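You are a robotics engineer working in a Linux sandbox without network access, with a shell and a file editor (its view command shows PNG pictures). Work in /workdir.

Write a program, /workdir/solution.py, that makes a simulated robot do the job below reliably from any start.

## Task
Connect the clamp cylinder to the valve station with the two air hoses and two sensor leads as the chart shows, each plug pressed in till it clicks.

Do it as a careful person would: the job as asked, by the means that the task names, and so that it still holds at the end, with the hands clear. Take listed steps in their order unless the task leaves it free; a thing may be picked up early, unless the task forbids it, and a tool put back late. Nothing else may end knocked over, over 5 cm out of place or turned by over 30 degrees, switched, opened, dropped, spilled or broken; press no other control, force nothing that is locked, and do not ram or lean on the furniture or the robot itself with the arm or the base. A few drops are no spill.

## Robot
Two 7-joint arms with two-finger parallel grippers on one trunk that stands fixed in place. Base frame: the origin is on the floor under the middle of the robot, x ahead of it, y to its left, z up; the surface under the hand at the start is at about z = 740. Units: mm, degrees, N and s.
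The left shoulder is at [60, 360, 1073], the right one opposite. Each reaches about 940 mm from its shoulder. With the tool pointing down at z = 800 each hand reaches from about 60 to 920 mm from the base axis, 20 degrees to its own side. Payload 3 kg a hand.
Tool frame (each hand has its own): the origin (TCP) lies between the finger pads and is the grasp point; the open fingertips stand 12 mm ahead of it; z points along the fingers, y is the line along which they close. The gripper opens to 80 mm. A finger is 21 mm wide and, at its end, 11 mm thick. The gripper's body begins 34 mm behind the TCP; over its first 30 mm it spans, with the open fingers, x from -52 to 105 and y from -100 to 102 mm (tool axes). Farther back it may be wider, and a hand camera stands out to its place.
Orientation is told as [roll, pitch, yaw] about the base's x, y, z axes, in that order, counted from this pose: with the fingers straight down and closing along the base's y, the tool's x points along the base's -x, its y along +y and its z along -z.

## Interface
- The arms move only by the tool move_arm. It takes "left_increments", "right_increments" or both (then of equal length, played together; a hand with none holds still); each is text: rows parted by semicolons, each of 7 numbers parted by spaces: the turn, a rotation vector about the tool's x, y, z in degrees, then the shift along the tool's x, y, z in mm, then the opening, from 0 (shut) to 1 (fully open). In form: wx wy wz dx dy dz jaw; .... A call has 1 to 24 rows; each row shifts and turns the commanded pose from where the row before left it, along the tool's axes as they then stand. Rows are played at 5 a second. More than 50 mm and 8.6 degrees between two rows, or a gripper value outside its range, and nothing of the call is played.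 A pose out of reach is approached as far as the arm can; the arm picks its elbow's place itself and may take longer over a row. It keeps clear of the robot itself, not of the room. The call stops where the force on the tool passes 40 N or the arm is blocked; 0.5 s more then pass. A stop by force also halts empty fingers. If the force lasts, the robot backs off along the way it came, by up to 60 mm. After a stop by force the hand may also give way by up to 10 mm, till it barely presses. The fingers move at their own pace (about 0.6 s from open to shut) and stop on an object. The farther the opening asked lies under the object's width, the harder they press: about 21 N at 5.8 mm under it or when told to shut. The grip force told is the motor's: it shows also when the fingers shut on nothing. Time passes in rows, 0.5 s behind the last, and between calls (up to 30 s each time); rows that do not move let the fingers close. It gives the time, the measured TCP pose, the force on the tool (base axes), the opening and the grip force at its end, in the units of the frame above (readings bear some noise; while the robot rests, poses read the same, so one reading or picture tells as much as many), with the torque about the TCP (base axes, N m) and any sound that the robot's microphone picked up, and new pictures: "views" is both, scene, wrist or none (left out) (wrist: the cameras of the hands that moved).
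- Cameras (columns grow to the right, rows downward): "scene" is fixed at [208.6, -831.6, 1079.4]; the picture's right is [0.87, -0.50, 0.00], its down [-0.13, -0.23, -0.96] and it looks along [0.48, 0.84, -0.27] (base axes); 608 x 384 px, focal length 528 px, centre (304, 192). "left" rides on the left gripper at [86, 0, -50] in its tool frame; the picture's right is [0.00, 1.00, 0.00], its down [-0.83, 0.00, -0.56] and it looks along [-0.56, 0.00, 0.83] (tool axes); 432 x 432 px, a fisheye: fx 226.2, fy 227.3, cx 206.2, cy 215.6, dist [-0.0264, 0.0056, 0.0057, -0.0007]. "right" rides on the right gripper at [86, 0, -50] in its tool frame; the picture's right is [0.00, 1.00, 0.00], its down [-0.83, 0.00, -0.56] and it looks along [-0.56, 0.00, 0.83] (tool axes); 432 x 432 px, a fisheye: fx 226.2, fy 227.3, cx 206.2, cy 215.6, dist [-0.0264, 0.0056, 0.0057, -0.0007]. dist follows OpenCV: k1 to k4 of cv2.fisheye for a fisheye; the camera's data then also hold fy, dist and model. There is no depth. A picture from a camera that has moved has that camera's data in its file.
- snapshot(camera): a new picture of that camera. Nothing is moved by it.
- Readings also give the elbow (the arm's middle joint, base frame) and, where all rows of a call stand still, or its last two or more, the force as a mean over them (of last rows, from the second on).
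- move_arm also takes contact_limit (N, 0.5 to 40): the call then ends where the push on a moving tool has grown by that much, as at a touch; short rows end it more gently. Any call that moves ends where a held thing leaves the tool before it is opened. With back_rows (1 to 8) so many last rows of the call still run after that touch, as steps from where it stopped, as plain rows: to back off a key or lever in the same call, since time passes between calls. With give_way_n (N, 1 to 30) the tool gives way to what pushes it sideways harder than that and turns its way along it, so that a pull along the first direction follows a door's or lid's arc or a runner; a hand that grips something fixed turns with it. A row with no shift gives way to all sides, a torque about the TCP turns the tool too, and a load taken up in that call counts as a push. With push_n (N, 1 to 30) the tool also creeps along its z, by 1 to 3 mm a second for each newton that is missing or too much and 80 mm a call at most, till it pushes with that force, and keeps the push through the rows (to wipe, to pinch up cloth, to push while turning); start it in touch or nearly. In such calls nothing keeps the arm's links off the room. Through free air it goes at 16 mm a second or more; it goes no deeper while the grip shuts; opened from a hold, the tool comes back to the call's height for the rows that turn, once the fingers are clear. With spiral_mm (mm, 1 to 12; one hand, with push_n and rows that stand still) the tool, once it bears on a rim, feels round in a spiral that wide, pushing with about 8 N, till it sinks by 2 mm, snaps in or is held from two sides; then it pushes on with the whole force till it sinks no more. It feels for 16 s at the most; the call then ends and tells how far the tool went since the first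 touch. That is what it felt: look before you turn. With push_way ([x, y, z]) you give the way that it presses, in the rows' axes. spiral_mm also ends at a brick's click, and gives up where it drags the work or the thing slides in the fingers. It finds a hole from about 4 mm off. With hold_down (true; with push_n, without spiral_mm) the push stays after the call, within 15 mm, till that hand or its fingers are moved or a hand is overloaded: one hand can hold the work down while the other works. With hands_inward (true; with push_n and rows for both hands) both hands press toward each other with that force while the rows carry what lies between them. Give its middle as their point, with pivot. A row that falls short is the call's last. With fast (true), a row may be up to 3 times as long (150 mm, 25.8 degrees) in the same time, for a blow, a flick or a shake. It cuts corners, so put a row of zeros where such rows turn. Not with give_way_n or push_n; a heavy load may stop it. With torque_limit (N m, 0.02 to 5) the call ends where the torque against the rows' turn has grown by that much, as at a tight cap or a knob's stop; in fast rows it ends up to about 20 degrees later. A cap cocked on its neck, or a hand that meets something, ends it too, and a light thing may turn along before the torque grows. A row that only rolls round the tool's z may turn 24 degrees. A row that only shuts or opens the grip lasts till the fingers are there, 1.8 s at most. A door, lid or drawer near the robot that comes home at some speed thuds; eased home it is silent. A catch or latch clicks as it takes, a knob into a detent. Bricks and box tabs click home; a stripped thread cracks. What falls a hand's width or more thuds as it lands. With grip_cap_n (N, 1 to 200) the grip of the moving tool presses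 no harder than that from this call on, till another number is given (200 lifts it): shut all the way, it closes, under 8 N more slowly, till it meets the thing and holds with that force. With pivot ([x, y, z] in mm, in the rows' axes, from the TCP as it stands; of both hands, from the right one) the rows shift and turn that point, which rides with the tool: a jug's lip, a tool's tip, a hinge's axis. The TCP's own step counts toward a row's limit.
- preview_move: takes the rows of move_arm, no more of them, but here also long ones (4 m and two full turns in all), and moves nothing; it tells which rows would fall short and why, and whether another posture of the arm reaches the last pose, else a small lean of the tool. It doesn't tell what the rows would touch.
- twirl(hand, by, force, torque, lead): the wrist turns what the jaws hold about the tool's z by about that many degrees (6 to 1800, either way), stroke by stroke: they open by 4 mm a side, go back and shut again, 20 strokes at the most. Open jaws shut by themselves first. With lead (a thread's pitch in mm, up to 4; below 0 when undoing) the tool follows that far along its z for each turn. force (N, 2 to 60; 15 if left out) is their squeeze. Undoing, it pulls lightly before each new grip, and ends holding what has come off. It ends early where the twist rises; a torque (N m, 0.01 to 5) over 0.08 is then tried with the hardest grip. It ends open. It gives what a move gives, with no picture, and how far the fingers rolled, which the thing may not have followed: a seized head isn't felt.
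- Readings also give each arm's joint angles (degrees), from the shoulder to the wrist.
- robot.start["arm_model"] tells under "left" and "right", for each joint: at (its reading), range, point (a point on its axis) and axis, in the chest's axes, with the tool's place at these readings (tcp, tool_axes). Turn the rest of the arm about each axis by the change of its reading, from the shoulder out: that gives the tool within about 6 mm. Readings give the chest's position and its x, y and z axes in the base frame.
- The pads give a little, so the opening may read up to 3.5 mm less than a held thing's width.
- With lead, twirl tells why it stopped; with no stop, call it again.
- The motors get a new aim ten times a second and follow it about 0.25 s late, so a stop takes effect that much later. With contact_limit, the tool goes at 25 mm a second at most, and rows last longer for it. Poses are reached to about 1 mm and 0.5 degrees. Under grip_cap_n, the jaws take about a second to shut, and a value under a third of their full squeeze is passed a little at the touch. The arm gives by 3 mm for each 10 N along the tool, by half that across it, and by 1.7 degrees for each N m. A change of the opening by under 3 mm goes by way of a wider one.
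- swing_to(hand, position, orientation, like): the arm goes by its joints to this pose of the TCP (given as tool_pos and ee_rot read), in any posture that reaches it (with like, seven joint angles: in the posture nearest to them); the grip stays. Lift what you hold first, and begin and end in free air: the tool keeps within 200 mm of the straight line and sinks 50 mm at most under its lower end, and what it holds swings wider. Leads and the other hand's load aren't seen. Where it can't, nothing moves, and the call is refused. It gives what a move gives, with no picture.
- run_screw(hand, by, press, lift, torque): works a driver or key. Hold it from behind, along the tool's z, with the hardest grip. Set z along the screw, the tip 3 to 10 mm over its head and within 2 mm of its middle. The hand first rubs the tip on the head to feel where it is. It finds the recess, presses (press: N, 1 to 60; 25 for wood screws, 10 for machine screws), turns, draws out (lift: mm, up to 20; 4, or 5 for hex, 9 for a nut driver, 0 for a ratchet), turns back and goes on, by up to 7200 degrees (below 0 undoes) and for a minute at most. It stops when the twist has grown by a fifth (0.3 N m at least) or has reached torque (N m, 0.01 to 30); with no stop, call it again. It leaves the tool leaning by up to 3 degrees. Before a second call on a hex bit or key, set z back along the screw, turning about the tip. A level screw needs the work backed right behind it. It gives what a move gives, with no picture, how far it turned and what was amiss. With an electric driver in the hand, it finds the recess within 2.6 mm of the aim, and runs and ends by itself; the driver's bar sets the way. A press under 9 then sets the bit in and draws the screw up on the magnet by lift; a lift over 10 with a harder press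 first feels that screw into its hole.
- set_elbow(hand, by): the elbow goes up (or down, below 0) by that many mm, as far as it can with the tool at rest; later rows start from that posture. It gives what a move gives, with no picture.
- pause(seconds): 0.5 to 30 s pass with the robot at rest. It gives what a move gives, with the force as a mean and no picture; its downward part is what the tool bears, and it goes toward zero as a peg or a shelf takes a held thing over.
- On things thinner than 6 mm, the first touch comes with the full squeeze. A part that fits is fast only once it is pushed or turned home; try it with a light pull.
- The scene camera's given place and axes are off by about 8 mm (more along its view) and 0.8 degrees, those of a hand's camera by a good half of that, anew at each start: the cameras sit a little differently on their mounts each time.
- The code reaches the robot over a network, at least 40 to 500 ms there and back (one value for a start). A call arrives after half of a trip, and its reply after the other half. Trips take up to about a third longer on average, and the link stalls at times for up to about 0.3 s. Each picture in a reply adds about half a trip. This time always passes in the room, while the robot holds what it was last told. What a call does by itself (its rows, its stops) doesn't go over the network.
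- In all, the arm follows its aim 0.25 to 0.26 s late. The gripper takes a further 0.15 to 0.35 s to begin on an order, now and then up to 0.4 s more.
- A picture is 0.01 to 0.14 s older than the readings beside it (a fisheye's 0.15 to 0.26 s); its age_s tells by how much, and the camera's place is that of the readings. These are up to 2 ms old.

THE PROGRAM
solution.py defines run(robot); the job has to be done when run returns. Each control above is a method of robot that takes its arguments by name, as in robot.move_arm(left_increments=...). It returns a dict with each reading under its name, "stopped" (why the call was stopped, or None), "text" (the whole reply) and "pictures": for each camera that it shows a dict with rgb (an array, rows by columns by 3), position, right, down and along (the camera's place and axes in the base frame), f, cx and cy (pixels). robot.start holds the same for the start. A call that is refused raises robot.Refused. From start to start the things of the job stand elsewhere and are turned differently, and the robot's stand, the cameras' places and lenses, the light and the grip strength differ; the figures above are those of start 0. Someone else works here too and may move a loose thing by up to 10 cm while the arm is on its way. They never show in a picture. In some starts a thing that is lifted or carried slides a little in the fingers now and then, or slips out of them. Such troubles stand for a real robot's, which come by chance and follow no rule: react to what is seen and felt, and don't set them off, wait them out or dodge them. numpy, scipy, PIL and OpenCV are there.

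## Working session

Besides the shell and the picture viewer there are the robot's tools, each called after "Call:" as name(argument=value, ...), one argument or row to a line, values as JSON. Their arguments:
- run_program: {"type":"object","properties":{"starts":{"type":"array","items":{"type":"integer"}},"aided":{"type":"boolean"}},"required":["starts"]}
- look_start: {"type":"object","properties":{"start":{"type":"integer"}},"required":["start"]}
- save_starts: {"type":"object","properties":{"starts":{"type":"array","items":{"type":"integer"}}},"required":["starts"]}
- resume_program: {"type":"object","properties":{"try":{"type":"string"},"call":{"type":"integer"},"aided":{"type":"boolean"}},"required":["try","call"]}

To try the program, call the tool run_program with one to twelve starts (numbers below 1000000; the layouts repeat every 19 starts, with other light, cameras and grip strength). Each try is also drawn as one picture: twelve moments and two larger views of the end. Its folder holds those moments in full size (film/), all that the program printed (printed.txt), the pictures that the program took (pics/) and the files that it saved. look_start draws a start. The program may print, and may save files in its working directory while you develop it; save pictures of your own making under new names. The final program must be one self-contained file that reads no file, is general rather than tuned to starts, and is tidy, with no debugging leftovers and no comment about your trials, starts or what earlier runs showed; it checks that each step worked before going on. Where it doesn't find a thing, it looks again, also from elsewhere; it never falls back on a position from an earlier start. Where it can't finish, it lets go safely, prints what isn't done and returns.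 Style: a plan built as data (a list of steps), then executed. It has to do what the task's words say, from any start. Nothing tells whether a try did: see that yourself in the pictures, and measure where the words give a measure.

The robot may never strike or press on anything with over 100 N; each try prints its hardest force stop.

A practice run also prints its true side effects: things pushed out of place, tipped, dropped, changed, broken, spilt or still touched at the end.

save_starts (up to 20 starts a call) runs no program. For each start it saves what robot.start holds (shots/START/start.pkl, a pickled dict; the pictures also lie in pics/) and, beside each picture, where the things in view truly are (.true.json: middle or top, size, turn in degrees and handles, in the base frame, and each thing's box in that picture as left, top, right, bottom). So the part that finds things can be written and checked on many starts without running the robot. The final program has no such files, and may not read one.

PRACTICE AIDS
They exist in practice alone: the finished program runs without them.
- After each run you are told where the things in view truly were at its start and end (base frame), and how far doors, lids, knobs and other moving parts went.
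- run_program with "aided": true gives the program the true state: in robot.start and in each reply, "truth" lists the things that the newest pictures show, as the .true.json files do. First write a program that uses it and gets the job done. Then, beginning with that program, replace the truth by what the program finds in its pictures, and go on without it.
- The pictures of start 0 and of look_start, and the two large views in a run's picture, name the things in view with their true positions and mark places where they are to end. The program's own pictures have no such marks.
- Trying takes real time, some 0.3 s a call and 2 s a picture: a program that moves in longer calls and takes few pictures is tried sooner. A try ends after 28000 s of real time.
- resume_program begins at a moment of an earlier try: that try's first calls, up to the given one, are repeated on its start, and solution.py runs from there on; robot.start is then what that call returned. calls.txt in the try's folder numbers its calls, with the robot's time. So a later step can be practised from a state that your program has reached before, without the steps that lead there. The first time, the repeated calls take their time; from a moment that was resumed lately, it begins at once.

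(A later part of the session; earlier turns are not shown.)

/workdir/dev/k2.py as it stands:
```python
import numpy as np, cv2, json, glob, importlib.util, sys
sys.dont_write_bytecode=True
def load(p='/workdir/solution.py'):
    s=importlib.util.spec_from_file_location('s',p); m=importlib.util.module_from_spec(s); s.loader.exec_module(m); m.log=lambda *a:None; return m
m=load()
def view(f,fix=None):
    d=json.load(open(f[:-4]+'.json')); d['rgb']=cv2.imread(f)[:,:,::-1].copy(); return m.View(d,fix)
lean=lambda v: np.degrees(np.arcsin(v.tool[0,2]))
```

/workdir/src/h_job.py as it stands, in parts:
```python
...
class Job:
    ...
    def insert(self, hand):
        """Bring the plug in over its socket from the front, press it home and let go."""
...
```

```bash
cd /workdir && cat src/h_job.py | head -290
```

```text
# ---------------------------------------------------------------- the job

PIN = 12.0
HALF_BODY = 13.5
PLUG_WIDTHS = (11.5, 15.5)
CARRY_HEIGHT = TABLE + 150
LOOKOUTS = ((0, 0, 0), (-70, 110, -40), (50, -70, -50), (30, 150, -90))
# Lean, twist and place of the hand over a device, for the close views of its sockets.
CLOSE_VIEWS = ((10, -75, (15, 0, 75)), (10, 75, (15, 0, 75)), (5, 0, (25, 0, 95)), (25, 0, (20, 0, 110)))


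@dataclass
class Grip:
    """What a hand holds: where to put it down, and the plug's middle in the tool's axes."""

    colour: str
    rest: Pose
    offset: np.ndarray = None

    @classmethod
    def on(cls, plug, pose):
        return cls(plug.colour, pose, pose.axes.T @ (plug.centre - pose.at) * (1, 0, 1))


class Job:
    def __init__(self, robot):
        self.arms, self.bench = Arms(robot), Bench()
        self.wiring, self.grips, self.tries = {}, {}, dict.fromkeys(COLOURS, 0)
        self.balked, self.missed = [], []  # spots where a pick, or a hold from above, has failed

    # ---- getting about

    def lookout(self, hand, k=0):
        """A place high in front of the devices from which a hand's camera sees its half of the table."""
        x, y = (self.bench.row - 200, self.bench.middle[1] + 70) if len(self.bench.devices) == 2 else (560, -20)
        dx, dy, dz = LOOKOUTS[k % len(LOOKOUTS)]
        return Pose(np.array([max(x, 500) + dx, y + SIDE[hand] * (240 + dy), TABLE + 290 + dz]), 0.0, -6.0)

    def in_front(self, pose):
        """The same pose at carrying height or above, and well in front of the devices."""
        spare = self.bench.row - 130 - pose.at[0] if self.wiring else 0.0
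        return pose.raised(CARRY_HEIGHT).moved(min(0.0, spare) * AHEAD)

    def upright(self, hand):
        """The nearest place in front of the devices, with the fingers pointing down."""
        return replace(self.in_front(self.arms.pose(hand)), lean=0.0)

    def waiting_pose(self, hand, y):
        return Pose(np.array([self.bench.row - 130, y, CARRY_HEIGHT]), -SIDE[hand] * 65.0)

    def way_to(self, hand, goal):
        """Up, across and down again, clear of what lies on the table and of the connected lines."""
        start = self.arms.pose(hand)
        way = [start.raised(TABLE + 80), self.in_front(start), self.in_front(goal).raised(TABLE + 170)]
        return way + [replace(way[-1], at=at_height(way[-1].at, goal.at[2])), goal]

    def make_way(self, hand, goal):
        """Take an empty hand up and far enough aside for the other one to work at `goal`."""
        now, aside = self.arms.pose(hand), self.lookout(hand)
        aside.at[1] = SIDE[hand] * max(SIDE[hand] * aside.at[1], SIDE[hand] * goal.at[1] + 420)
        if hand not in self.grips and (SIDE[hand] * (now.at[1] - aside.at[1]) < -30 or now.at[2] < TABLE + 190):
            self.arms.go({hand: self.way_to(hand, aside)})

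    def travel(self, hand, goal, opening=80.0):
        """Take an empty hand somewhere."""
        self.make_way(OTHER[hand], goal)
        self.arms.opening[hand] = opening
        self.arms.go({hand: self.way_to(hand, goal)})

    def withdraw(self, k=0):
        """Both hands to their lookouts."""
        self.arms.opening = dict.fromkeys(SIDE, 80.0)
        self.arms.go({hand: self.way_to(hand, self.lookout(hand, k)) for hand in SIDE})

    def retreat(self, hand):
        """Take an empty hand out of the work and up to a lookout, with its arm unwound."""
        pose = self.arms.pose(hand)
        clear = self.in_front(pose).raised(TABLE + 180)
        if pose.lean > 20:
            way = [pose.moved(25 * (UP - AHEAD)), replace(pose.moved(60 * UP - 90 * AHEAD), lean=25.0),
                   replace(clear.moved(50 * SIDE[hand] * LEFT), lean=10.0)]
        else:
            way = [pose.raised(TABLE + 80), clear]
        with suppress(Trouble):
            self.arms.go({hand: way}, step=20)
        for k in (0, 1, 3):
            with suppress(Trouble):
                return self.arms.swing(hand, self.lookout(hand, k))
            log('SWING FAILED', hand, k, self.arms.pose(hand))  #dev
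        self.arms.go({hand: self.way_to(hand, self.lookout(hand))})

    # ---- looking

    def find_devices(self, attempt):
        self.withdraw(attempt)
        views = self.arms.look(*SIDE)
        found = {hand: find_device(views, names) for hand, names in SOCKETS.items()}
        if None in found.values():
            raise Trouble("the valve station and the cylinder are not both in view")
        self.bench.devices = found

    def measure_sockets(self, hand, attempt):
        """Close views from four sides tell both the sockets' places and how the camera sits on the hand."""
        device = self.bench.devices[hand]
        if attempt:
            self.withdraw(attempt)
            device = find_device(self.arms.look(*SIDE), SOCKETS[hand]) or device
        bearing = angle_of(device.centre - (60, 360 * SIDE[hand], 0))
        pictures = []
        for lean, twist, offset in CLOSE_VIEWS:
            axes = Pose(device.centre, bearing, lean).axes @ turn(UP, (twist + bearing) * (1 - 0.15 * attempt))
            roll, pitch, yaw = Rotation.from_matrix(axes * [-1, 1, -1]).as_euler("xyz", degrees=True)
            pose = Pose(device.centre + offset, yaw, -pitch, roll)
            while not in_reach(hand, pose) and pose.at[0] > device.centre[0] - 60:
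                pose = pose.moved(-10 * AHEAD)
            if pictures:
                self.arms.go({hand: [pose]})
            else:
                self.travel(hand, pose)
            pictures.append(self.arms.look(hand)[0].picture)
        fit = calibrate(pictures, device)
        if fit is None:
            raise Trouble("the sockets do not show clearly")
        self.bench.devices[hand], self.arms.fix[hand] = fit
        log(hand, fit[0].centre, fit[0].yaw, fit[1][3:])  #dev

    def read_chart(self, attempt):
        hand = "right" if attempt % 2 == 0 else "left"
        lens = at_height(self.bench.middle + (-90, (0, 0, 80, -80)[attempt % 4], 0), TABLE + 300)
        pose = Pose(lens, 0.0, 34.0)
        self.travel(hand, pose.moved(-pose.axes @ LENS))
        self.wiring = read_wiring(self.arms.look(hand)[0], self.bench.middle) or {}
        if not self.wiring:
            raise Trouble("the chart cannot be read")

    def survey(self, k=0):
        self.withdraw(k)
        near, far = 290.0, self.bench.row + 110
        grid = Grid(((near + far) / 2, self.bench.middle[1] + 60, TABLE + RADIUS), ((far - near) / 2, 560), 1.0)
        return Top(self.arms.look(*SIDE), grid, self.bench)

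    def close_look(self, hand, point):
        return Top(self.arms.look(hand), Grid(at_height(point, TABLE + RADIUS), (80, 80), 0.5), self.bench)

    # ---- one line

    def socket(self, colour, hand):
        return self.bench.devices[hand].socket(self.wiring[colour][hand])

    def span(self, colour):
        return distance(self.socket(colour, "left"), self.socket(colour, "right"))

    def length(self, colour):
        return self.span(colour) + SLACK

    def open_ends(self, colour):
        return [hand for hand in SIDE if self.wiring[colour][hand] not in self.bench.seated]

    def next_line(self, waiting, lookout):
        """A line on which no other lies; rather one that is begun, a hose, and one whose plugs lie free."""
        top = self.survey(lookout)
        plugs = {colour: top.plugs(colour)[:len(self.open_ends(colour))] for colour in waiting}
        paths = {colour: top.trace(plugs[colour]) for colour in waiting}
        costs = {c: 4 * len(self.open_ends(c)) - 3 * (self.wiring[c]["left"] in AIR) + 10 * (self.tries[c] // 5)
                 + 4 * (len(self.open_ends(c)) - len(plugs[c])) for c in waiting}
        for a, b in itertools.permutations(waiting, 2):
            costs[a] += 10 * (top.hidden(a, paths[a], paths[b]) > max(3.0, top.hidden(b, paths[b], paths[a])))
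            costs[a] += any(top.area(top.layers[b], plug.centre, plug.yaw, 9, 23, 10) > CROWDED for plug in plugs[a])
        log('costs', costs); dump(top, 'sort', sum(plugs.values(), []))  #dev
        return min(sorted(waiting, key=self.span), key=costs.get)

    def find_plugs(self, colour, first):
        """The loose plugs of a line, each under the hand that is to plug it in.

        For a plug that stays hidden, the last spot at which its line shows stands in, with a score of 0.
        """
        hands = self.open_ends(colour)
        for k in range(first, first + len(LOOKOUTS) + 1):
            top = self.survey(k)
            plugs = sorted(top.plugs(colour), key=lambda plug: -plug.score - min(len(top.follow(plug)), 30) / 100)
            plugs = plugs[:len(hands)]
            log('plugs', colour, [(p.centre[:2].round(), round(p.yaw), round(p.score, 2)) for p in plugs]); dump(top, colour, plugs)  #dev
            if len(plugs) == len(hands):
                break
        if first and len(hands) == 2 and len(plugs) == 1 and len(path := top.follow(plugs[0])) > 30:
            plugs.append(Plug(colour, path[-1], angle_of(path[-1] - path[-5])))
        if len(plugs) < len(hands):
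            raise OutOfReach(f"a {colour} plug is not to be seen")
        return top, dict(zip(hands, sorted(plugs, key=lambda plug: -plug.centre[1])))

    def lies_well(self, hand, plug, top):
        log('lies', hand, pick_crowding(top, plug), can_pick(self.bench, hand, plug))  #dev
        return (plug.score and can_pick(self.bench, hand, plug) and pick_crowding(top, plug) < CROWDED
                and all(distance(plug.centre, spot) > 15 for spot in self.balked))

    def lay_ready(self, colour, first):
        """Shift a line's loose plugs till each can be picked up by its hand; returns them."""
        for _ in range(7):
            top, plugs = self.find_plugs(colour, first)
            awkward = [hand for hand, plug in plugs.items() if not self.lies_well(hand, plug, top)]
            if len(plugs) == 2 and plugs["left"].centre[1] - plugs["right"].centre[1] < 300:
                awkward.append(min(SIDE, key=lambda hand: SIDE[hand] * (plugs[hand].centre[1] - self.bench.middle[1])))
            if not awkward:
                return plugs
            self.shift(max(awkward, key=lambda hand: plugs[hand].centre[0]), plugs, top)
        raise OutOfReach(f"the {colour} plugs cannot be laid ready")

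    def connect(self, attempt):
        """Take both ends of the next line to their sockets. A lost end is drawn back by the other one."""
        waiting = [colour for colour in COLOURS if self.open_ends(colour)]
        if not waiting:
            return
        colour = self.next_line(waiting, attempt // 2)
        ends = self.open_ends(colour)
        self.tries[colour] += 1
        if attempt == 0:
            self.balked, self.missed = [], []
        try:
            plugs = self.lay_ready(colour, attempt // 2)
        except OutOfReach:
            self.check_sockets(0)
            if len(ends) == 1 and self.open_ends(colour) == ends:
                self.unplug(OTHER[ends[0]], colour)
            raise
        for hand, plug in plugs.items():
            self.pick(hand, plug)
        for hand in plugs:
            self.present(hand)
            self.insert(hand)

    def seen_again(self, hand, plug):
        """The plug as the hand's camera sees it from close by; it must not have been moved meanwhile."""
        top = self.close_look(hand, plug.centre)
        near = min(top.plugs(plug.colour), key=lambda other: distance(other.centre, plug.centre), default=None)
        log('close', hand, near and (near.centre, round(near.yaw), round(near.score, 2)))  #dev
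        if near is None or distance(near.centre, plug.centre) > 35 or abs(wrap(near.yaw - plug.yaw)) > 35:
            raise Trouble(f"the {plug.colour} plug is no longer where it was")
        return top, near

    def grasp(self, hand, pose, press, widths):
        """Come down onto a pose by feel, `press` mm further if nothing stops the hand, and shut the fingers."""
        if not any(self.arms.feel(hand, pose.moved(height * UP), 5.0, 8.0) for height in (45, 10)):
            self.arms.feel(hand, pose.moved(-press * UP), 2.0)
        short = self.arms.pose(hand).at[2] - pose.at[2]
        width = self.arms.jaw(hand, 0.0) if short < 4.5 else 0.0
        log('grasp', hand, short, width)  #dev
        if not widths[0] < width < widths[1]:
            raise Trouble(f"the {hand} hand did not get hold")

    def plan_shift(self, owner, plugs, top):
        """A plug, a hold on it and a goal for it: the one that lies badly, or else the other one, to hoist it by."""
        for hand in sorted(plugs, key=lambda hand: hand != owner):
            plug, length = plugs[hand], self.length(plugs[hand].colour)
            far_end = plugs.get(OTHER[hand], self.socket(plug.colour, OTHER[hand]))
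            if hand != owner:
                far_end = hoist_spot(self.bench, hand, far_end.centre)
                length += 100  # a loose line is laid out straighter than one with a seated end
            for hold in holds_from_above(self.bench, top, plug, self.missed)[:6]:
                goal = better_place(self.bench, top, hand, plug, hold, far_end, length, self.balked)
                if goal is not None:
                    return plug, hold, goal
        raise OutOfReach(f"there is no way to shift the {plugs[owner].colour} plug")

    def shift(self, owner, plugs, top):
        """Move a plug that lies badly to a spot where its hand can pick it up."""
        self.balked.append(plugs[owner].centre)
        plug, hold, goal = self.plan_shift(owner, plugs, top)
        log('shift', hold.hand, plug is plugs[owner], hold.back, hold.pose.roll, round(hold.cost), plug.centre, round(plug.yaw), '->', goal.centre, round(goal.yaw))  #dev
        hand, pose, by_other_end = hold.hand, hold.pose, plug is not plugs[owner]
        spot = at_height(pose.at, TABLE + RADIUS)
        self.missed.append(spot)
        self.travel(hand, hover_pose(pose), hold.opening)
        if hold.back:
            pose = pose.moved(self.close_look(hand, spot).line_offset(plug.colour, spot, pose.yaw))
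            self.grasp(hand, pose, 4.0, (1.0, 8.0))
        else:
            near = self.seen_again(hand, plug)[1]
            pose, plug = replace(carried(pose, plug, near), roll=pose.roll), near
            self.grasp(hand, pose, 0.0, (10.0, 20.0))
        self.missed.pop()
        rest = carried(pose, plug, goal)
        self.grips[hand] = Grip(plug.colour, rest)
        self.make_way(OTHER[hand], rest)
        lifted = pose.moved(LIFT * UP)
        self.drag(hand, [lifted, lifted.moved(min(0.0, self.bench.row - 110 - spot[0]) * AHEAD)])
        if by_other_end:
            over = hoist_spot(self.bench, OTHER[owner], plugs[owner].centre)
            self.hoist(hand, over, self.length(plug.colour) - hold.back)
```

```bash
cd /workdir && cat src/h_job.py | tail -n +291
```

```text
        self.drag(hand, [rest.moved(LIFT * UP), rest.moved(12 * UP)])
        self.put_down(hand)

    def drag(self, hand, way):
        """Move the end of a line that may catch on something; a pull of a few newtons ends the move."""
        self.arms.go({hand: way}, step=16, spin=5, contact_limit=7.0)

    def hoist(self, hand, spot, length):
        """Lift a line over a spot till its far end swings clear, and then carry it out toward where it is to lie."""
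        rest = replace(self.grips[hand].rest, lean=0.0)
        peak = replace(rest, at=spot + length * UP)
        while not in_reach(hand, peak) and peak.at[2] > CARRY_HEIGHT + 50:
            peak = peak.toward(rest, 0.05)
        self.make_way(OTHER[hand], peak)
        self.drag(hand, [self.upright(hand), peak, rest.moved(0.4 * length * UP)])

    def put_down(self, hand):
        """Lower what the hand holds onto the table, short of touching that with the fingertips, and let go."""
        self.arms.feel(hand, self.grips[hand].rest.moved(UP), 2.0)
        self.let_go(hand, self.arms.width(hand) + 10)

    def let_go(self, hand, opening):
        self.arms.jaw(hand, opening)
        self.grips.pop(hand, None)
        self.retreat(hand)

    def pick(self, hand, plug):
        """Take a plug off the table and hold it up, out of the other hand's way."""
        self.balked.append(plug.centre)
        self.travel(hand, hover_pose(pick_pose(plug)), PLUG_JAW)
        top, plug = self.seen_again(hand, plug)
        if pick_crowding(top, plug) > 3 * CROWDED or not can_pick(self.bench, hand, plug, 2.0):
            raise Trouble(f"the {plug.colour} plug does not lie free")
        self.grasp(hand, pick_pose(plug), 6.0, PLUG_WIDTHS)
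        self.balked.pop()
        pose = self.arms.pose(hand)
        self.grips[hand] = Grip.on(plug, pose)
        spy(self, hand, 'picked')  #dev
        lifted = Pose(pose.at + 75 * UP + 25 * heading(pose.yaw), pose.yaw)
        self.arms.go({hand: [pose.moved(20 * UP), lifted]}, step=14, spin=6)
        self.check_hold(hand)

    def check_hold(self, hand):
        if self.arms.width(hand) < 10:
            raise Trouble(f"the plug has slipped from the {hand} hand")

    def seat_pose(self, hand, grip):
        """Where a hand is when the plug in its grip sits in its socket."""
        pose = Pose(self.socket(grip.colour, hand) + HALF_BODY * UP, self.bench.devices[hand].yaw, TILT)
        return pose.moved(-pose.axes @ grip.offset)

    def present(self, hand):
        """Bring a held plug, pin down, in front of its socket; the hand with the line's other end goes along."""
        other = OTHER[hand]
        ready = self.seat_pose(hand, self.grips[hand]).moved(-70 * AHEAD).raised(CARRY_HEIGHT)
        goals = {hand: self.waiting_pose(hand, ready.at[1])}
        self.make_way(other, ready)
        if other in self.grips:
            apart = max(260.0, self.span(self.grips[other].colour))
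            goals[other] = self.waiting_pose(other, ready.at[1] + SIDE[other] * apart)
        self.arms.go({each: [self.in_front(self.arms.pose(each))] for each in goals}, step=20)
        self.arms.go({each: [goal] for each, goal in goals.items()}, step=20, spin=6)
        self.arms.tuck_elbow(hand)
        self.arms.go({hand: [ready]}, step=20, spin=6)
        log('ready', hand, np.round(self.arms.state[hand + '_joint angles']))  #dev
        for each in goals:
            self.check_hold(each)

    def insert(self, hand):
        """Bring the plug in over its socket from the front, press it home and let go."""
        grip = self.grips[hand]
        seat = self.seat_pose(hand, grip)
        over = seat.moved((PIN + 12) * UP)
        for spiral in (4, 8):
            self.arms.go({hand: [over.moved(20 * UP - 60 * AHEAD), over.moved(-25 * AHEAD)]}, step=16)
            spy(self, hand, 'front')  #dev
            self.arms.feel(hand, over, 4.0, 8.0)
            self.check_hold(hand)
            clicks = self.arms.clicks
            self.arms.feel(hand, seat.moved(4 * UP), 1.5)
            log('contact', hand, self.arms.pose(hand).at - seat.at)  #dev
            if self.press(hand, seat, clicks, {"push_n": 14, "spiral_mm": spiral}, {"push_n": 20}, {"push_n": 28}):
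                self.bench.seated[self.wiring[grip.colour][hand]] = grip.colour
                return self.let_go(hand, 24.0)
            self.draw_out(hand, seat)
        raise Trouble(f"the {grip.colour} plug does not click into {self.wiring[grip.colour][hand]}")

    def press(self, hand, seat, clicks, *pushes):
        """Press the held plug down, harder each time, till a new click is heard; tells whether it was."""
        for push in pushes:
            miss = self.arms.pose(hand).at - seat.at
            if self.arms.clicks > clicks or self.arms.width(hand) < 10 or miss[2] < -7 or np.hypot(*miss[:2]) > 7:
                break
            self.arms.play({hand: [STILL] * 10}, push_way=(self.arms.pose(hand).axes.T @ -UP).tolist(), **push)
            log('push', push['push_n'], self.arms.pose(hand).at - seat.at, self.arms.clicks - clicks, self.arms.state[hand + '_force'], self.arms.width(hand), str(self.arms.state['stopped'])[29:80])  #dev
        return self.arms.clicks > clicks

    def draw_out(self, hand, seat):
        """Lift the held plug straight off its socket and take it to the front."""
        self.check_hold(hand)
        clear = self.arms.pose(hand).raised(seat.at[2] + PIN + 8)
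        self.arms.feel(hand, clear, 2.5, 40.0)  # after a hard press, much of this only takes the strain off the arm
        self.arms.go({hand: [clear]}, step=2.5)
        self.arms.go({hand: [seat.moved(45 * UP - 50 * AHEAD)]}, step=12)

    def take_standing(self, hand, colour):
        """Take hold of a plug that stands in its socket; it may later be laid down far out on the hand's side."""
        spot = np.array([max(self.bench.row - 260, 430), self.bench.middle[1] + 40 + SIDE[hand] * 420, TABLE + RADIUS])
        plug = Plug(colour, spot, SIDE[hand] * 110)
        grip = Grip.on(plug, pick_pose(plug))
        seat = self.seat_pose(hand, grip)
        self.travel(hand, self.waiting_pose(hand, seat.at[1]), 26.0)
        self.arms.tuck_elbow(hand)
        self.arms.go({hand: [seat.moved(60 * UP - 90 * AHEAD), seat.moved(25 * (UP - AHEAD))]}, step=16, spin=6)
        self.arms.feel(hand, seat.moved(1.5 * UP), 2.0)
        if not PLUG_WIDTHS[0] < self.arms.jaw(hand, 0.0) < PLUG_WIDTHS[1] + 4:  # a sagging lead may lie against it
            raise Trouble(f"the {hand} hand did not get hold")
        log('standing', hand, colour, self.arms.pose(hand).at - seat.at, self.arms.width(hand))  #dev
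        return grip, seat

    def unplug(self, hand, colour):
        grip, seat = self.take_standing(hand, colour)
        self.grips[hand] = grip
        del self.bench.seated[self.wiring[colour][hand]]
        self.draw_out(hand, seat)
        self.hoist(hand, hoist_spot(self.bench, hand, self.socket(colour, OTHER[hand])), self.length(colour))
        self.lay_down()

    def press_again(self, hand, colour):
        """Feel for a plug in its socket, and if there is one, press it home."""
        with suppress(Trouble):
            seat = self.take_standing(hand, colour)[1]
            self.press(hand, seat, self.arms.clicks, {"push_n": 14}, {"push_n": 22})
            self.bench.seated[self.wiring[colour][hand]] = colour
        self.let_go(hand, 24.0)

    def check_sockets(self, attempt):
        """Look at all sockets from the front, and also from aside where a plug is missed; touch settles any doubt."""
        for hand, device in self.bench.devices.items():
            shares = dict.fromkeys(COLOURS, 0.0)
            for dx, dy, dz in ((-170, 0, 170), (-150, 110, 150)):
                if min(shares.values()) < 0.3:
                    self.travel(hand, Pose(device.centre + (dx, SIDE[hand] * (dy + 15 * attempt), dz), 0.0, 8.0))
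                    view, = self.arms.look(hand)
                    shares = {c: max(shares[c], standing_share(view, device, self.wiring[c][hand], c)) for c in COLOURS}
            for colour, share in shares.items():
                if hand in self.open_ends(colour):
                    doubtful = share > 0.6
                else:
                    doubtful = share < 0.3 or self.arms.jolted
                if doubtful:
                    if share < 0.3:
                        del self.bench.seated[self.wiring[colour][hand]]
                    self.press_again(hand, colour)
        self.arms.jolted = False

    # ---- putting things right

    def resting_pose(self, hand):
        """Where a held plug can go back on the table: where it was taken, or within reach of its seated end."""
        grip = self.grips[hand]
        if grip.offset is None or OTHER[hand] in self.open_ends(grip.colour):
            return grip.rest
        reach = self.length(grip.colour) - 110
        yaw = SIDE[hand] * (90 + math.degrees(math.asin(190 / reach)))
        return pick_pose(Plug(grip.colour, self.socket(grip.colour, OTHER[hand]) + reach * heading(yaw), yaw))

    def lay_down(self):
        """Take the empty hands out of the way, and what the others hold back to the table."""
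        self.arms.call("pause", seconds=1.0)
        self.grips = {hand: grip for hand, grip in self.grips.items() if self.arms.width(hand) > 1}
        for hand in SIDE:
            if hand not in self.grips:
                self.let_go(hand, self.arms.opening[hand] or max(self.arms.width(hand) + 8, LINE_JAW))
        for hand, grip in self.grips.items():
            grip.rest = self.resting_pose(hand)
        if self.grips:
            self.arms.go({hand: [self.upright(hand)] for hand in self.grips}, step=20, spin=6)
            self.arms.go({hand: [replace(grip.rest, lean=0.0).moved(70 * UP + 20 * heading(grip.rest.yaw))]
                          for hand, grip in self.grips.items()}, step=20, spin=6)
        for hand, grip in list(self.grips.items()):
            self.arms.go({hand: [grip.rest.moved(20 * UP)]}, step=14, spin=6)
            self.put_down(hand)

    def recover(self):
        """Leave both hands empty and clear; what cannot be taken back is let down where it is."""
        for _ in range(3):
            with suppress(Trouble):
                return self.lay_down()
            log('LAY DOWN FAILED', self.arms.state['stopped'])  #dev
            for hand in self.grips:
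                with suppress(Trouble):
                    self.arms.swing(hand, self.upright(hand))
        for hand, grip in list(self.grips.items()):
            pose = self.arms.pose(hand)
            grip.rest = replace(pose, at=at_height(pose.at, TABLE + 16))
            with suppress(Trouble):
                self.put_down(hand)

    def undone(self):
        if not self.wiring:
            return ["all four lines"]
        return [f"{colour} plug into {self.wiring[colour][hand]}"
                for colour in COLOURS for hand in self.open_ends(colour)]


# ---------------------------------------------------------------- the plan

@dataclass
class Step:
    title: str
    action: object
    arguments: tuple = ()
    attempts: int = 4
    vital: bool = False


def make_plan(job):
    """Whatever the first round over the lines has left open, the second one takes up again."""
    preparation = [
        Step("find the valve station and the cylinder", job.find_devices, vital=True),
        Step("measure the valve station's sockets", job.measure_sockets, ("left",), vital=True),
        Step("measure the cylinder's sockets", job.measure_sockets, ("right",), vital=True),
        Step("read the chart", job.read_chart, vital=True),
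    ]
    lines = [Step(f"connect line {place + 1}", job.connect, attempts=6) for place in range(len(COLOURS))]
    check = [Step("check the sockets", job.check_sockets, attempts=2)]
    return preparation + 2 * (lines + check) + [Step("take the hands away", job.withdraw)]


def execute(job, plan):
    """Carry out the steps in turn, each with a few attempts; without a vital one there is no going on."""
    for step in plan:
        for attempt in range(step.attempts):
            try:
                log('=====', step.title, attempt, job.arms.state['time_s'])  #dev
                step.action(*step.arguments, attempt)
                break
            except Exception as trouble:  # whatever went wrong, the hands have to be freed safely
                print(f"{step.title}: {str(trouble).split(';')[0]}")
                log('TROUBLE', job.arms.state['time_s'], str(trouble) if isinstance(trouble, Trouble) else __import__('traceback').format_exc())  #dev
                job.recover()
        else:
            if step.vital:
                return


def run(robot):
    job = Job(robot)
    execute(job, make_plan(job))
    undone = job.undone()
    print("Not done: " + ", ".join(undone) if undone else "All eight plugs have clicked in.")
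```

View /workdir/runs/029_start117/film/03_860s.png

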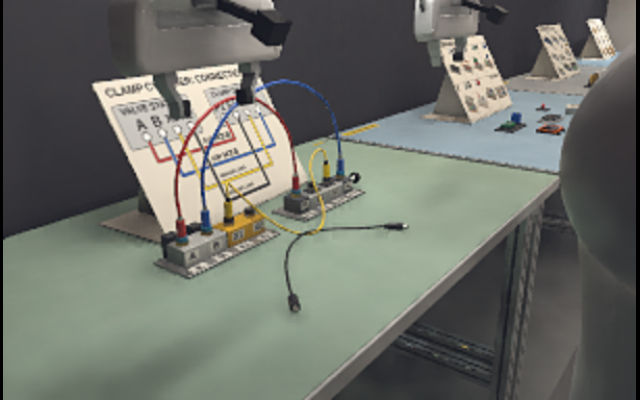

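```bash
cd /workdir && cat src/e_table.py && ls runs/029_start117/pics | head -120 | grep png | tr '\n' ' '; echo; head -5 runs/029_start117/calls.txt | cut -c1-200; cat dev/tail.py
```

```text
# ---------------------------------------------------------------- lines on the table

RADIUS = 7.0
# Each colour divided by the mat's colour, channel by channel.
TINTS = {"red": (1.3, 0.27, 0.31), "blue": (0.27, 0.48, 1.17), "yellow": (1.46, 1.0, 0.28)}
VIVID = {"red": (0.22, 0.65), "blue": (0.15, 0.45), "yellow": (0.17, 0.5)}
COLOURS = (*TINTS, "black")


def blur(image, sigma):
    """Gaussian blur, done on a coarser raster where it is wide."""
    k = max(1, int(sigma / 3))
    if k == 1:
        return cv2.GaussianBlur(image, (0, 0), sigma)
    small = cv2.resize(image, (image.shape[1] // k, image.shape[0] // k), interpolation=cv2.INTER_AREA)
    return cv2.resize(cv2.GaussianBlur(small, (0, 0), sigma / k), image.shape[1::-1])


def disc(radius):
    return cv2.getStructuringElement(cv2.MORPH_ELLIPSE, (2 * int(radius) + 1,) * 2)


def ramp(x, low, high):
    return np.clip((x - low) / (high - low), 0.0, 1.0)


def largest_hull(mask):
    """The convex hull of the largest patch of a mask."""
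    count, labels, stats, _ = cv2.connectedComponentsWithStats(mask)
    hull = np.zeros(mask.shape, np.uint8)
    if count > 1:
        largest = labels == 1 + stats[1:, cv2.CC_STAT_AREA].argmax()
        cv2.fillConvexPoly(hull, cv2.convexHull(cv2.findNonZero(largest.astype(np.uint8))), 1)
    return hull > 0


def greenness(rgb):
    return 2 * rgb[..., 1] / (rgb[..., 0] + rgb[..., 2])


def mat_colour(rgb, seen):
    """The colour of the pale green mat, the greenest of the pale things in view."""
    pale = rgb[seen & (rgb.min(-1) > np.maximum(25, 0.6 * rgb.max(-1)))]
    if len(pale) < 100:
        raise Trouble("the table is not in view")
    green = greenness(pale)
    return np.median(pale[abs(green - np.percentile(green, 80)) < 0.04], axis=0)


def colour_layers(ratio):
    """How much each spot looks like each line's colour, from 0 to 1."""
    light = ratio.mean(-1)
    chroma = (ratio - light[..., None]) / (light[..., None] + 0.15)
    strength = np.linalg.norm(chroma, axis=-1) + 1e-6
    ways = {name: unit(np.array(tint) - np.mean(tint)).astype(np.float32) for name, tint in TINTS.items()}
    match = {name: chroma @ way / strength for name, way in ways.items()}
    best = np.max(list(match.values()), axis=0)
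    layers = {name: ramp(strength, *VIVID[name]) * ramp(m, 0.75, 0.9) * ramp(m - best, -0.04, 0.0)
              for name, m in match.items()}
    layers["black"] = ramp(ratio.max(-1), 0.78, 0.45) * ramp(strength, 0.42, 0.27)
    return layers


@dataclass(eq=False)
class Plug:
    """A plug that lies on the table, its pin toward `yaw`."""

    colour: str
    centre: np.ndarray
    yaw: float
    score: float = 0.0


def against_mat(view, grid, seen, plate):
    """The picture on the grid, divided by the colour of the mat nearby, and where that mat is bare."""
    rgb = view.sample(grid.points()).astype(np.float32) + 2
    mat = mat_colour(rgb, seen)
    ratio = rgb / mat
    light = ratio.mean(-1)
    bare = seen & ~plate & (np.linalg.norm(ratio / light[..., None] - 1, axis=-1) < 0.085) & (light > 0.33)
    bare &= greenness(blur(ratio, 2.0 / grid.step)) > 0.96
    for _ in range(2):
        weight = bare.astype(np.float32)
        total, count = 1e-5 * mat, 1e-5
        for share, width in ((1.0, 9.0), (0.03, 40.0)):
            total = total + share * blur(rgb * weight[..., None], width / grid.step)
            count = count + share * blur(weight, width / grid.step)[..., None]
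        ratio = rgb / (total / count)
        bare &= abs(ratio.mean(-1) - 1) < 0.2
    return ratio, bare


class Top:
    """Pictures laid out on the table: where each colour, and anything but bare mat, is seen."""

    def __init__(self, views, grid, bench):
        self.grid = grid
        points = grid.points()
        plate = bench.on_plate(points, 1.0)
        nearest = np.full(grid.shape, np.inf)
        ratio, bare = np.ones((*grid.shape, 3), np.float32), np.zeros(grid.shape, bool)
        for view in views:
            seen = view.shows(points)
            for device in bench.devices.values():
                seen &= ~view.blocked(points, device.centre, device.axes(), device.boxes(2.5, bench.seated))
            far = np.linalg.norm(points - view.centre, axis=-1)
            better = seen & (far < nearest)
            own_ratio, own_bare = against_mat(view, grid, seen, plate)
            ratio[better], bare[better], nearest[better] = own_ratio[better], own_bare[better], far[better]
        self.table = self.outline(bare)
        self.seen = self.table & np.isfinite(nearest)
        layers = colour_layers(ratio)
        without_gloss = cv2.morphologyEx(layers["black"], cv2.MORPH_CLOSE, disc(2.5 / grid.step))
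        layers["black"] = without_gloss * (1 - sum(layers[c] for c in TINTS))
        self.layers = {name: (np.maximum(layer, 0) * self.seen).astype(np.float32) for name, layer in layers.items()}
        light = ratio.mean(-1)
        foreign = np.linalg.norm(ratio / light[..., None] - 1, axis=-1) > 0.2
        foreign |= (light > 1.15) & (greenness(ratio) < 0.95)
        self.clutter = (((sum(self.layers.values()) > 0.45) | (foreign & ~plate)) & self.seen).astype(np.float32)
        self.ratio = ratio  #dev

    def outline(self, bare):
        """The table top: the hull of the largest stretch of mat, lines across it bridged."""
        def square(size):
            return np.ones((int(size / self.grid.step),) * 2, np.uint8)

        solid = cv2.morphologyEx(bare.astype(np.uint8), cv2.MORPH_OPEN, square(6))
        return largest_hull(cv2.morphologyEx(solid, cv2.MORPH_CLOSE, square(36), borderValue=0))

    def read(self, image, points):
        cells = self.grid.cell(points).astype(np.float32)
        flat = cells.reshape(-1, cells.shape[-2], 2) if cells.ndim > 1 else cells.reshape(1, 1, 2)
        values = cv2.remap(image.astype(np.float32, copy=False), flat[..., 1], flat[..., 0], cv2.INTER_LINEAR)
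        return values.reshape(cells.shape[:-1])

    def plug_score(self, colour, centres, yaws):
        """How well plugs at these places, pins toward `yaws`, fit the picture."""
        a = np.radians(yaws)
        along = np.stack([np.cos(a), np.sin(a), 0 * a], -1)[:, None]
        across = np.stack([-np.sin(a), np.cos(a), 0 * a], -1)[:, None]

        def mean(us, vs):
            u, v = (k.reshape(1, -1, 1) for k in np.meshgrid(us, vs))
            return self.read(self.layers[colour], centres[:, None] + u * along + v * across).mean(1)

        body = mean(np.linspace(-12.5, 12.5, 11), np.linspace(-6, 6, 7))
        flanks = mean(np.linspace(-12, 12, 7), (-10, -8, 8, 10))
        front = mean((14.5, 16.5, 19, 23, 27), np.linspace(-6, 6, 5))
        shoulders = mean((-14.5, -16.5, -19), (-6.5, -5.5, 5.5, 6.5))
        line = np.max([mean(np.linspace(-22, -34, 5), (v - 1, v, v + 1)) for v in (-3, 0, 3)], axis=0)
        return body - 0.5 * flanks - 0.6 * front - 0.3 * shoulders + 0.25 * np.minimum(line, 0.6)

    def plugs(self, colour, least=0.55):
        """The plugs of one colour that lie in view, best first."""
        step, layer = self.grid.step, self.layers[colour]
        blobs = cv2.GaussianBlur(layer, (0, 0), 4.5 / step) * (blur(layer, 16 / step) < 0.45)
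        size = 2 * int(6 / step) + 1
        peaks = np.argwhere((blobs == cv2.dilate(blobs, np.ones((size, size), np.uint8))) & (blobs > 0.42))
        found = []
        for cell in sorted(peaks, key=lambda c: -blobs[tuple(c)])[:25]:
            centre, yaw = self.grid.point(cell), 0.0
            for shift, swing, turns in ((3.0, 10.0, 18), (1.0, 4.0, 3), (0.35, 1.5, 3)):
                moves = np.mgrid[-3:4, -3:4, -turns:turns + 1].reshape(3, -1).T
                centres = centre + np.pad(moves[:, :2] * shift, ((0, 0), (0, 1)))
                scores = self.plug_score(colour, centres, yaw + moves[:, 2] * swing)
                k = scores.argmax()
                centre, yaw = centres[k], wrap(yaw + moves[k, 2] * swing)
                if scores[k] < least - 0.2:
                    break
            if scores[k] >= least:
                found.append(Plug(colour, centre, yaw, float(scores[k])))
        return distinct(found)

    def follow(self, plug):
        """Points along the plug's line, every 5 mm from its boot on, carried across short gaps."""
        point, yaw = plug.centre - heading(plug.yaw) * 20, plug.yaw + 180
        swings, path, lost = np.arange(-24.0, 25.0, 3.0), [point], 0
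        while len(path) < 130 and lost < 16:
            ways = np.array([heading(yaw + s) for s in swings])[:, None]
            ahead = point + ways * np.array([5.0, 10.0, 15.0, 20.0])[:, None]
            strips = [ahead + v * np.cross(UP, ways) for v in (-1.2, 0, 1.2)]
            values = np.mean([self.read(self.layers[plug.colour], strip) for strip in strips], axis=0)
            k = (values.mean(1) - 0.0003 * swings ** 2).argmax()
            point, yaw = ahead[k, 0], yaw + 0.7 * swings[k]
            lost = 0 if values[k, 0] > 0.3 else lost + 1
            path.append(point)
        return np.array(path[:len(path) - lost])

    def line_offset(self, colour, point, yaw):
        """How far to the side of a point a line really runs."""
        v = np.arange(-14.0, 14.1, 0.5)
        strip = point + v[:, None, None] * heading(yaw + 90) + np.arange(-6.0, 6.1)[:, None] * heading(yaw)
        profile = np.convolve(self.read(self.layers[colour], strip).mean(1), np.hanning(13) / 6, "same")
        if profile.max() < 0.4:
            raise Trouble(f"the {colour} line is no longer where it was")
        return v[profile.argmax()] * heading(yaw + 90)

    def trace(self, plugs):
        """The path of a line between its plugs; a stretch that neither end can be followed through is bridged."""
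        paths = [self.follow(plug) for plug in plugs]
        if len(plugs) == 2:
            for path, goal in zip(paths, plugs[::-1]):
                arrived = np.linalg.norm(path - goal.centre, axis=1) < 26
                if arrived.any():
                    return path[:arrived.argmax()]
            if (gap := distance(paths[0][-1], paths[1][-1])) < 200:
                bridge = np.linspace(paths[0][-1], paths[1][-1], int(gap / 5))[1:-1]
                return np.concatenate([paths[0], bridge, paths[1][::-1]])
        return max(paths, key=len, default=())

    def hidden(self, colour, path, other):
        """For how many millimetres a line does not show where it meets an `other` path."""
        if min(len(path), len(other)) < 10:
            return 0.0
        path = np.concatenate([np.linspace(a, b, 5, endpoint=False) for a, b in zip(path[1:], path[2:])])
        across = np.array([np.cross(UP, unit(way)) for way in np.gradient(path, axis=0)])
        sections = path[:, None] + across[:, None] * np.arange(-6.0, 6.1, 0.5)[:, None]
        breadth = self.read(self.layers[colour], sections).mean(1)
        meets = np.linalg.norm(path[:, None] - other, axis=-1).min(1) < 5
        return float(ramp(breadth[meets] / (np.median(breadth) + 0.01), 0.6, 0.3).sum())

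    def area(self, image, point, yaw, inner, outer, length):
        """Square millimetres of `image` on two strips, right and left of a point on a line."""
        v = np.arange(inner, outer + 0.1, 1.0)
        u, v = (k[..., None] for k in np.meshgrid(np.arange(-length, length + 0.1, 1.0), np.concatenate([v, -v])))
        return float(self.read(image, point + u * heading(yaw) + v * heading(yaw + 90)).sum())

    def crowding(self, colour, point, yaw, radius, opening):
        """Square millimetres of other things that the fingers would land on or pinch, taking hold there."""
        crowding = self.area(self.clutter, point, yaw, radius + 3.5, opening / 2 + 12, 10)
        return crowding + sum(self.area(self.layers[c], point, yaw, 0.5, radius + 3, 10) for c in TINTS if c != colour)

    def clutter_without(self, plug):
        """Where there would be no room, with this plug and its line taken away."""
        clutter = self.clutter.copy()
        for points, width in ((self.follow(plug), 12), (plug.centre + np.outer((-15, 20), heading(plug.yaw)), 20)):
            cells = self.grid.cell(points)[:, ::-1].round().astype(np.int32)
            cv2.polylines(clutter, [cells], False, 0.0, round(width / self.grid.step))
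        return np.maximum(clutter, ~self.seen)


def standing_share(view, device, name, colour):
    """How much of a plug of this colour shows upright over a socket, of what no other line hides."""
    floor = Grid(at_height(device.centre - 130 * AHEAD, TABLE), (70, 200), 3.0).points()
    mat = mat_colour(view.sample(floor) + np.float32(2), view.shows(floor))
    up, across = (k[..., None] for k in np.mgrid[11:24:1.0, -5:5.1:1.0])
    rgb = view.sample(device.socket(name) + up * UP + across * heading(device.yaw + 90)) + np.float32(2)
    shares = {c: float(layer.mean()) for c, layer in colour_layers(rgb / mat).items()}
    log('stands', name, {c: round(100 * s) for c, s in shares.items()})  #dev
    return shares[colour] / max(0.3, 1 - sum(shares[c] for c in TINTS if c != colour))


def distinct(plugs):
    kept = []
    for plug in sorted(plugs, key=lambda p: -p.score):
        if all(distance(plug.centre, other.centre) > 22 for other in kept):
            kept.append(plug)
    return kept
000_left.png 000_right.png 000_scene.png 003_left.png 004_right.png 009_left.png 014_left.png 018_left.png 021_left.png 027_right.png 031_right.png 035_right.png 038_right.png 044_right.png 048_left.png 049_right.png 053_left.png 054_right.png 058_left.png 075_left.png 076_right.png 080_right.png 096_left.png 097_right.png 1007_left.png 1008_right.png 1012_left.png 101_left.png 1026_left.png 1029_left.png 1033_right.png 1036_right.png 1046_left.png 1047_right.png 1050_left.png 1051_right.png 1055_right.png 1068_left.png 1069_right.png 1073_left.png 1087_left.png 1088_right.png 1092_right.png 1105_left.png 1106_right.png 1110_left.png 111_right.png 1123_left.png 1124_right.png 1128_right.png 1142_left.png 1143_right.png 1147_left.png 1160_left.png 1161_right.png 1165_right.png 1179_left.png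 1182_left.png 1186_right.png 1189_right.png 
1 1.5 s move_arm
2 2.8 s pause
3 3.1 s snapshot
4 3.6 s snapshot
5 6.2 s move_arm


def log(*a):
    with open('log.txt', 'a') as f:
        print(*[np.round(x, 1).tolist() if isinstance(x, (np.ndarray, float)) else x for x in a], file=f)
_n = [0]
def dump(top, name, plugs=()):
    raw = (np.clip(top.ratio[:, :, ::-1] * 150, 0, 255) * (0.4 + 0.6 * top.seen[..., None])).astype(np.uint8).copy()
    for p in plugs:
        a = heading(p.yaw); b = heading(p.yaw + 90)
        q = np.array([p.centre + u * a + v * b for u, v in ((15.5, 9), (27, 0), (15.5, -9), (-15.5, -9), (-15.5, 9))])
        cv2.polylines(raw, [np.round(top.grid.cell(q)[:, ::-1] * 16).astype(np.int32)], True, (255, 0, 255), 1, cv2.LINE_AA, 4)
    _n[0] += 1
    cv2.imwrite('top_%02d_%s.png' % (_n[0], name), raw[::-1, ::-1])
def spy(job, hand, tag):
    if 'truth' not in job.arms.robot.start: return
    job.arms.look(hand)
    r = job.arms.robot.snapshot(camera=hand) if 'truth' in job.arms.robot.start else {}
    pose = job.arms.pose(hand); g = job.grips[hand]
    T = r.get('truth') or []
    T = T['things'] if isinstance(T, dict) else T
    T = sorted((t for t in T if 'plug' in t['name']), key=lambda t: distance(t['centre'], pose.at))
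    if T: log('spy', hand, tag, 'true', pose.axes.T @ (np.array(T[0]['centre']) - pose.at), 'tilt', T[0].get('tilt'), 'model', g.offset, 'w', job.arms.width(hand))
```

```bash
cd /workdir && mkdir -p tmp && cat > dev/s1.py <<'E'
import sys; sys.path.insert(0,'/workdir/dev')
from k2 import *
import re,os
D='/workdir/runs/029_start117/pics/'
fs=sorted(glob.glob(D+'*.png'),key=lambda f:int(os.path.basename(f).split('_')[0]))
calls={int(l.split()[0]):float(l.split()[1]) for l in open('/workdir/runs/029_start117/calls.txt') if l[0].isdigit()}
for f in fs[:70]:
    n=int(os.path.basename(f).split('_')[0])
    if 'scene' in f: continue
    v=view(f)
    print(os.path.basename(f),calls.get(n),np.round(v.centre))
E
python3 dev/s1.py; cat src/b_view.py | head -90; sed -n 1,60p src/d_device.py
```

```text
000_left.png None [ 473.  225. 1092.]
000_right.png None [ 416. -278. 1087.]
003_left.png 3.1 [ 478.  220. 1089.]
004_right.png 3.6 [ 479. -260. 1089.]
009_left.png 17.0 [700.  14. 917.]
014_left.png 23.9 [700. 179. 906.]
018_left.png 31.1 [649.  94. 927.]
021_left.png 36.2 [636. 100. 914.]
027_right.png 48.9 [ 700. -269.  908.]
031_right.png 55.1 [ 701. -103.  915.]
035_right.png 63.1 [ 650. -184.  929.]
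038_right.png 65.1 [ 636. -188.  910.]
044_right.png 82.5 [ 624.  -40. 1038.]
048_left.png 89.1 [ 432.  269. 1089.]
049_right.png 91.0 [ 438. -211. 1090.]
053_left.png 103.3 [ 434.  271. 1089.]
054_right.png 106.4 [ 434. -211. 1088.]
058_left.png 113.2 [674. 388. 872.]
075_left.png 151.0 [ 434.  270. 1089.]
076_right.png 151.4 [ 434. -210. 1089.]
080_right.png 163.1 [ 607. -284.  870.]
096_left.png 200.3 [ 434.  270. 1089.]
097_right.png 204.4 [ 435. -212. 1089.]
101_left.png 216.2 [632. 309. 920.]
111_right.png 239.6 [ 555. -166.  917.]
150_left.png 330.8 [ 434.  269. 1089.]
151_right.png 334.7 [ 434. -210. 1088.]
155_left.png 344.8 [ 433.  271. 1090.]
156_right.png 346.7 [ 435. -211. 1089.]
159_right.png 348.7 [ 674. -421.  872.]
174_left.png 386.6 [ 435.  271. 1088.]
175_right.png 389.6 [ 435. -211. 1089.]
179_left.png 398.8 [570. 356. 872.]
193_left.png 436.2 [ 434.  271. 1090.]
194_right.png 438.2 [ 435. -211. 1089.]
198_left.png 451.1 [583. 304. 917.]
207_right.png 465.8 [ 570. -278.  919.]
242_left.png 561.4 [ 435.  271. 1089.]
243_right.png 564.8 [ 435. -210. 1090.]
246_left.png 584.9 [ 434.  270. 1089.]
247_right.png 588.1 [ 435. -210. 1089.]
251_left.png 592.3 [526. 292. 919.]
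259_right.png 610.5 [ 426. -177.  917.]
295_left.png 688.0 [ 434.  270. 1089.]
296_right.png 689.8 [ 434. -210. 1089.]
299_left.png 697.7 [ 434.  270. 1089.]
300_right.png 699.8 [ 436. -212. 1089.]
303_right.png 706.8 [ 546. -228.  869.]
317_left.png 734.8 [ 433.  270. 1089.]
318_right.png 736.6 [ 434. -211. 1089.]
321_left.png 743.4 [519. 262. 872.]
335_left.png 772.3 [ 434.  271. 1090.]
336_right.png 774.0 [ 435. -211. 1088.]
340_left.png 782.2 [471. 238. 869.]
354_left.png 810.7 [ 434.  270. 1089.]
355_right.png 813.0 [ 434. -210. 1090.]
358_right.png 816.1 [ 453. -197.  870.]
372_left.png 846.5 [ 434.  270. 1089.]
373_right.png 848.9 [ 435. -210. 1090.]
377_left.png 854.3 [450. 228. 870.]
391_left.png 872.9 [ 434.  269. 1089.]
392_right.png 874.3 [ 434. -212. 1089.]
395_right.png 878.9 [ 446. -195.  872.]
409_left.png 901.8 [ 434.  270. 1089.]
410_right.png 904.1 [ 435. -211. 1089.]
414_left.png 914.8 [448. 230. 873.]
428_left.png 941.4 [452. 102. 997.]
431_left.png 948.6 [472. 211. 978.]
436_right.png 954.5 [ 453. -183.  999.]


# ---------------------------------------------------------------- cameras

LENS = np.array([86.0, 0.0, -50.0])
LENS_AXES = np.array([[0.0, 1.0, 0.0], [-0.8275, 0.0, -0.5614], [-0.5614, 0.0, 0.8275]])


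class View:
    """A picture with its camera; `fix` is the mount's error (turn in rad, shift in mm)."""

    def __init__(self, picture, fix=None, opening=80.0):
        self.picture, self.opening = picture, opening
        self.rgb = picture["rgb"]
        u, _, vt = np.linalg.svd(np.array([picture[k] for k in ("right", "down", "along")], float))
        self.axes = u @ vt
        self.centre = np.array(picture["position"], float)
        self.tool = self.axes.T @ LENS_AXES
        self.tcp = self.centre - self.tool @ LENS
        if fix is not None:
            self.centre = self.centre + fix[3:6] @ self.axes
            self.axes = Rotation.from_rotvec(fix[:3]).as_matrix() @ self.axes
        self.focal = np.array([picture["f"], picture.get("fy", picture["f"])])
        self.middle = np.array([picture["cx"], picture["cy"]])
        self.dist = picture["dist"]

    def bend(self, t):
        k, t2 = self.dist, t * t
        return 1 + t2 * (k[0] + t2 * (k[1] + t2 * (k[2] + t2 * k[3])))

    def pixel(self, points):
        q = (np.asarray(points, float) - self.centre) @ self.axes.T
        r = np.hypot(q[..., 0], q[..., 1]) + 1e-9
        t = np.arctan2(r, q[..., 2])
        return q[..., :2] * (t * self.bend(t) / r)[..., None] * self.focal + self.middle

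    def ray(self, pixels):
        q = (np.asarray(pixels, float) - self.middle) / self.focal
        r = np.hypot(q[..., 0], q[..., 1]) + 1e-9
        t = r
        for _ in range(8):
            t = r / self.bend(t)
        return np.concatenate([q * (np.sin(t) / r)[..., None], np.cos(t)[..., None]], -1) @ self.axes

    def sample(self, points, image=None):
        uv = self.pixel(points).astype(np.float32)
        return cv2.remap(self.rgb if image is None else image, uv[..., 0], uv[..., 1], cv2.INTER_LINEAR)

    def blocked(self, points, origin, axes, boxes):
        """Whether the lines of sight to `points` pass through any of the boxes (low corner, high corner)."""
        start = ((self.centre - origin) @ axes).astype(np.float32)
        d = ((points - self.centre) @ axes).astype(np.float32)
        inverse = [1 / np.where(abs(d[..., k]) < 1e-6, 1e-6, d[..., k]) for k in range(3)]
        hit = np.zeros(points.shape[:-1], bool)
        for low, high in boxes:
            enter, leave = 0.0, 1.0
            for k in range(3):
                a, b = (low[k] - start[k]) * inverse[k], (high[k] - start[k]) * inverse[k]
                enter, leave = np.maximum(enter, np.minimum(a, b)), np.minimum(leave, np.maximum(a, b))
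            hit |= enter < leave
        return hit

    def shows(self, points):
        """Whether points lie in the picture and are not behind the hand itself."""
        uv = self.pixel(points)
        inside = (uv > 2).all(-1) & (uv < np.array(self.rgb.shape[1::-1]) - 3).all(-1)
        inside &= np.linalg.norm(uv - self.middle, axis=-1) < 1.02 * self.focal[0]
        boxes, w = [((-52, -110, -100), (24, 110, -31))], self.opening / 2
        for near, far, z0, z1 in ((w - 2, w + 15, -12, 14), (w + 2, w + 32, -40, -5)):
            boxes += [((-13, near, z0), (13, far, z1)), ((-13, -far, z0), (13, -near, z1))]
        return inside & ~self.blocked(points, self.tcp, self.tool, boxes)


class Grid:
    """A level raster seen from above: rows run along `yaw`, columns to its left."""

    def __init__(self, centre, half, step, yaw=0.0):
        self.centre, self.step = np.array(centre, float), step
        self.half = np.array([int(half[0] / step), int(half[1] / step)])
        self.axes = np.array([heading(yaw), heading(yaw + 90)])
        self.shape = tuple(2 * self.half + 1)

    def point(self, cells):
        return self.centre + ((np.asarray(cells, float) - self.half) * self.step) @ self.axes

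    def cell(self, points):
        return (np.asarray(points, float) - self.centre) @ self.axes.T / self.step + self.half

    def points(self):
        return self.point(np.stack(np.indices(self.shape), -1))


# ---------------------------------------------------------------- valve station and cylinder

SOCKET_HEIGHT = 50.0
PITCH = 50.0
SOCKETS = {"left": ("A", "B", "X1", "X2"), "right": ("P1", "S1", "S2", "P2")}
AIR = ("A", "B", "P1", "P2")


class Device:
    """The valve station or the cylinder: a row of four upright sockets."""

    def __init__(self, names, centre, yaw=0.0):
        self.names, self.centre, self.yaw = names, np.array(centre, float), yaw

    def socket(self, name):
        return self.centre + heading(self.yaw + 90) * PITCH * (1.5 - self.names.index(name))

    def axes(self):
        return turn(UP, self.yaw)

    def boxes(self, margin=0.0, seated=()):
        """What stands above the base plate, about the middle of the row."""
        boxes = [((-20, -90, -SOCKET_HEIGHT), (20, 90, -12)), ((-10, -85, -12), (10, 85, 0))]
        if self.names == SOCKETS["left"]:
            boxes.append(((20, 12, -SOCKET_HEIGHT), (43, 88, -3)))
        else:
            boxes.append(((-14, -143, -SOCKET_HEIGHT + 6), (14, -90, -14)))
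        for name in set(seated) & set(self.names):
            y = PITCH * (1.5 - self.names.index(name))
            boxes.append(((-7, y - 7, 0), (7, y + 7, 38)))
        return [(np.array(low) - margin, np.array(high) + margin) for low, high in boxes]

    def arches(self, margin, seated):
        """The wall that the connected lines form above the row, out to the farthest seated plug."""
        ys = [PITCH * (1.5 - k) for k, name in enumerate(self.names) if name in seated]
        if not ys:
            return []
        ys.append(-150 if self.names == SOCKETS["left"] else 150)
        return [(np.array([-8, min(ys) - 7, 0]) - margin, np.array([8, max(ys) + 7, 165]) + margin)]

    def on_plate(self, points, margin=0.0):
        q = (points - self.centre) @ self.axes()
        return (abs(q[..., 0] + 1.5) < 43 + margin) & (abs(q[..., 1]) < 105 + margin)


def find_device(views, names):
    """A device's rough place, from the two teal rings of its air sockets, or None."""
    grid = Grid((730, -50, TABLE + SOCKET_HEIGHT), (220, 520), 1.5)
    points, teal = grid.points(), np.zeros(grid.shape, np.float32)
    for view in views:
        rgb = view.sample(points) + np.float32(2)
        ratio = rgb / mat_colour(rgb, view.shows(points))
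        miss = np.linalg.norm(np.diff(np.log(ratio), axis=-1) - (0.39, 0.27), axis=-1)
        teal = np.maximum(teal, ramp(miss, 0.2, 0.1) * (ratio[..., 1] > 0.4))
    teal = cv2.GaussianBlur(teal.astype(np.float32), (0, 0), 3.5)
    best, found = 0.15, None
    for yaw in sorted(range(-12, 13, 3), key=abs):
        offsets = [Device(names, np.zeros(3), yaw).socket(name)[:2] / grid.step for name in names if name in AIR]
```

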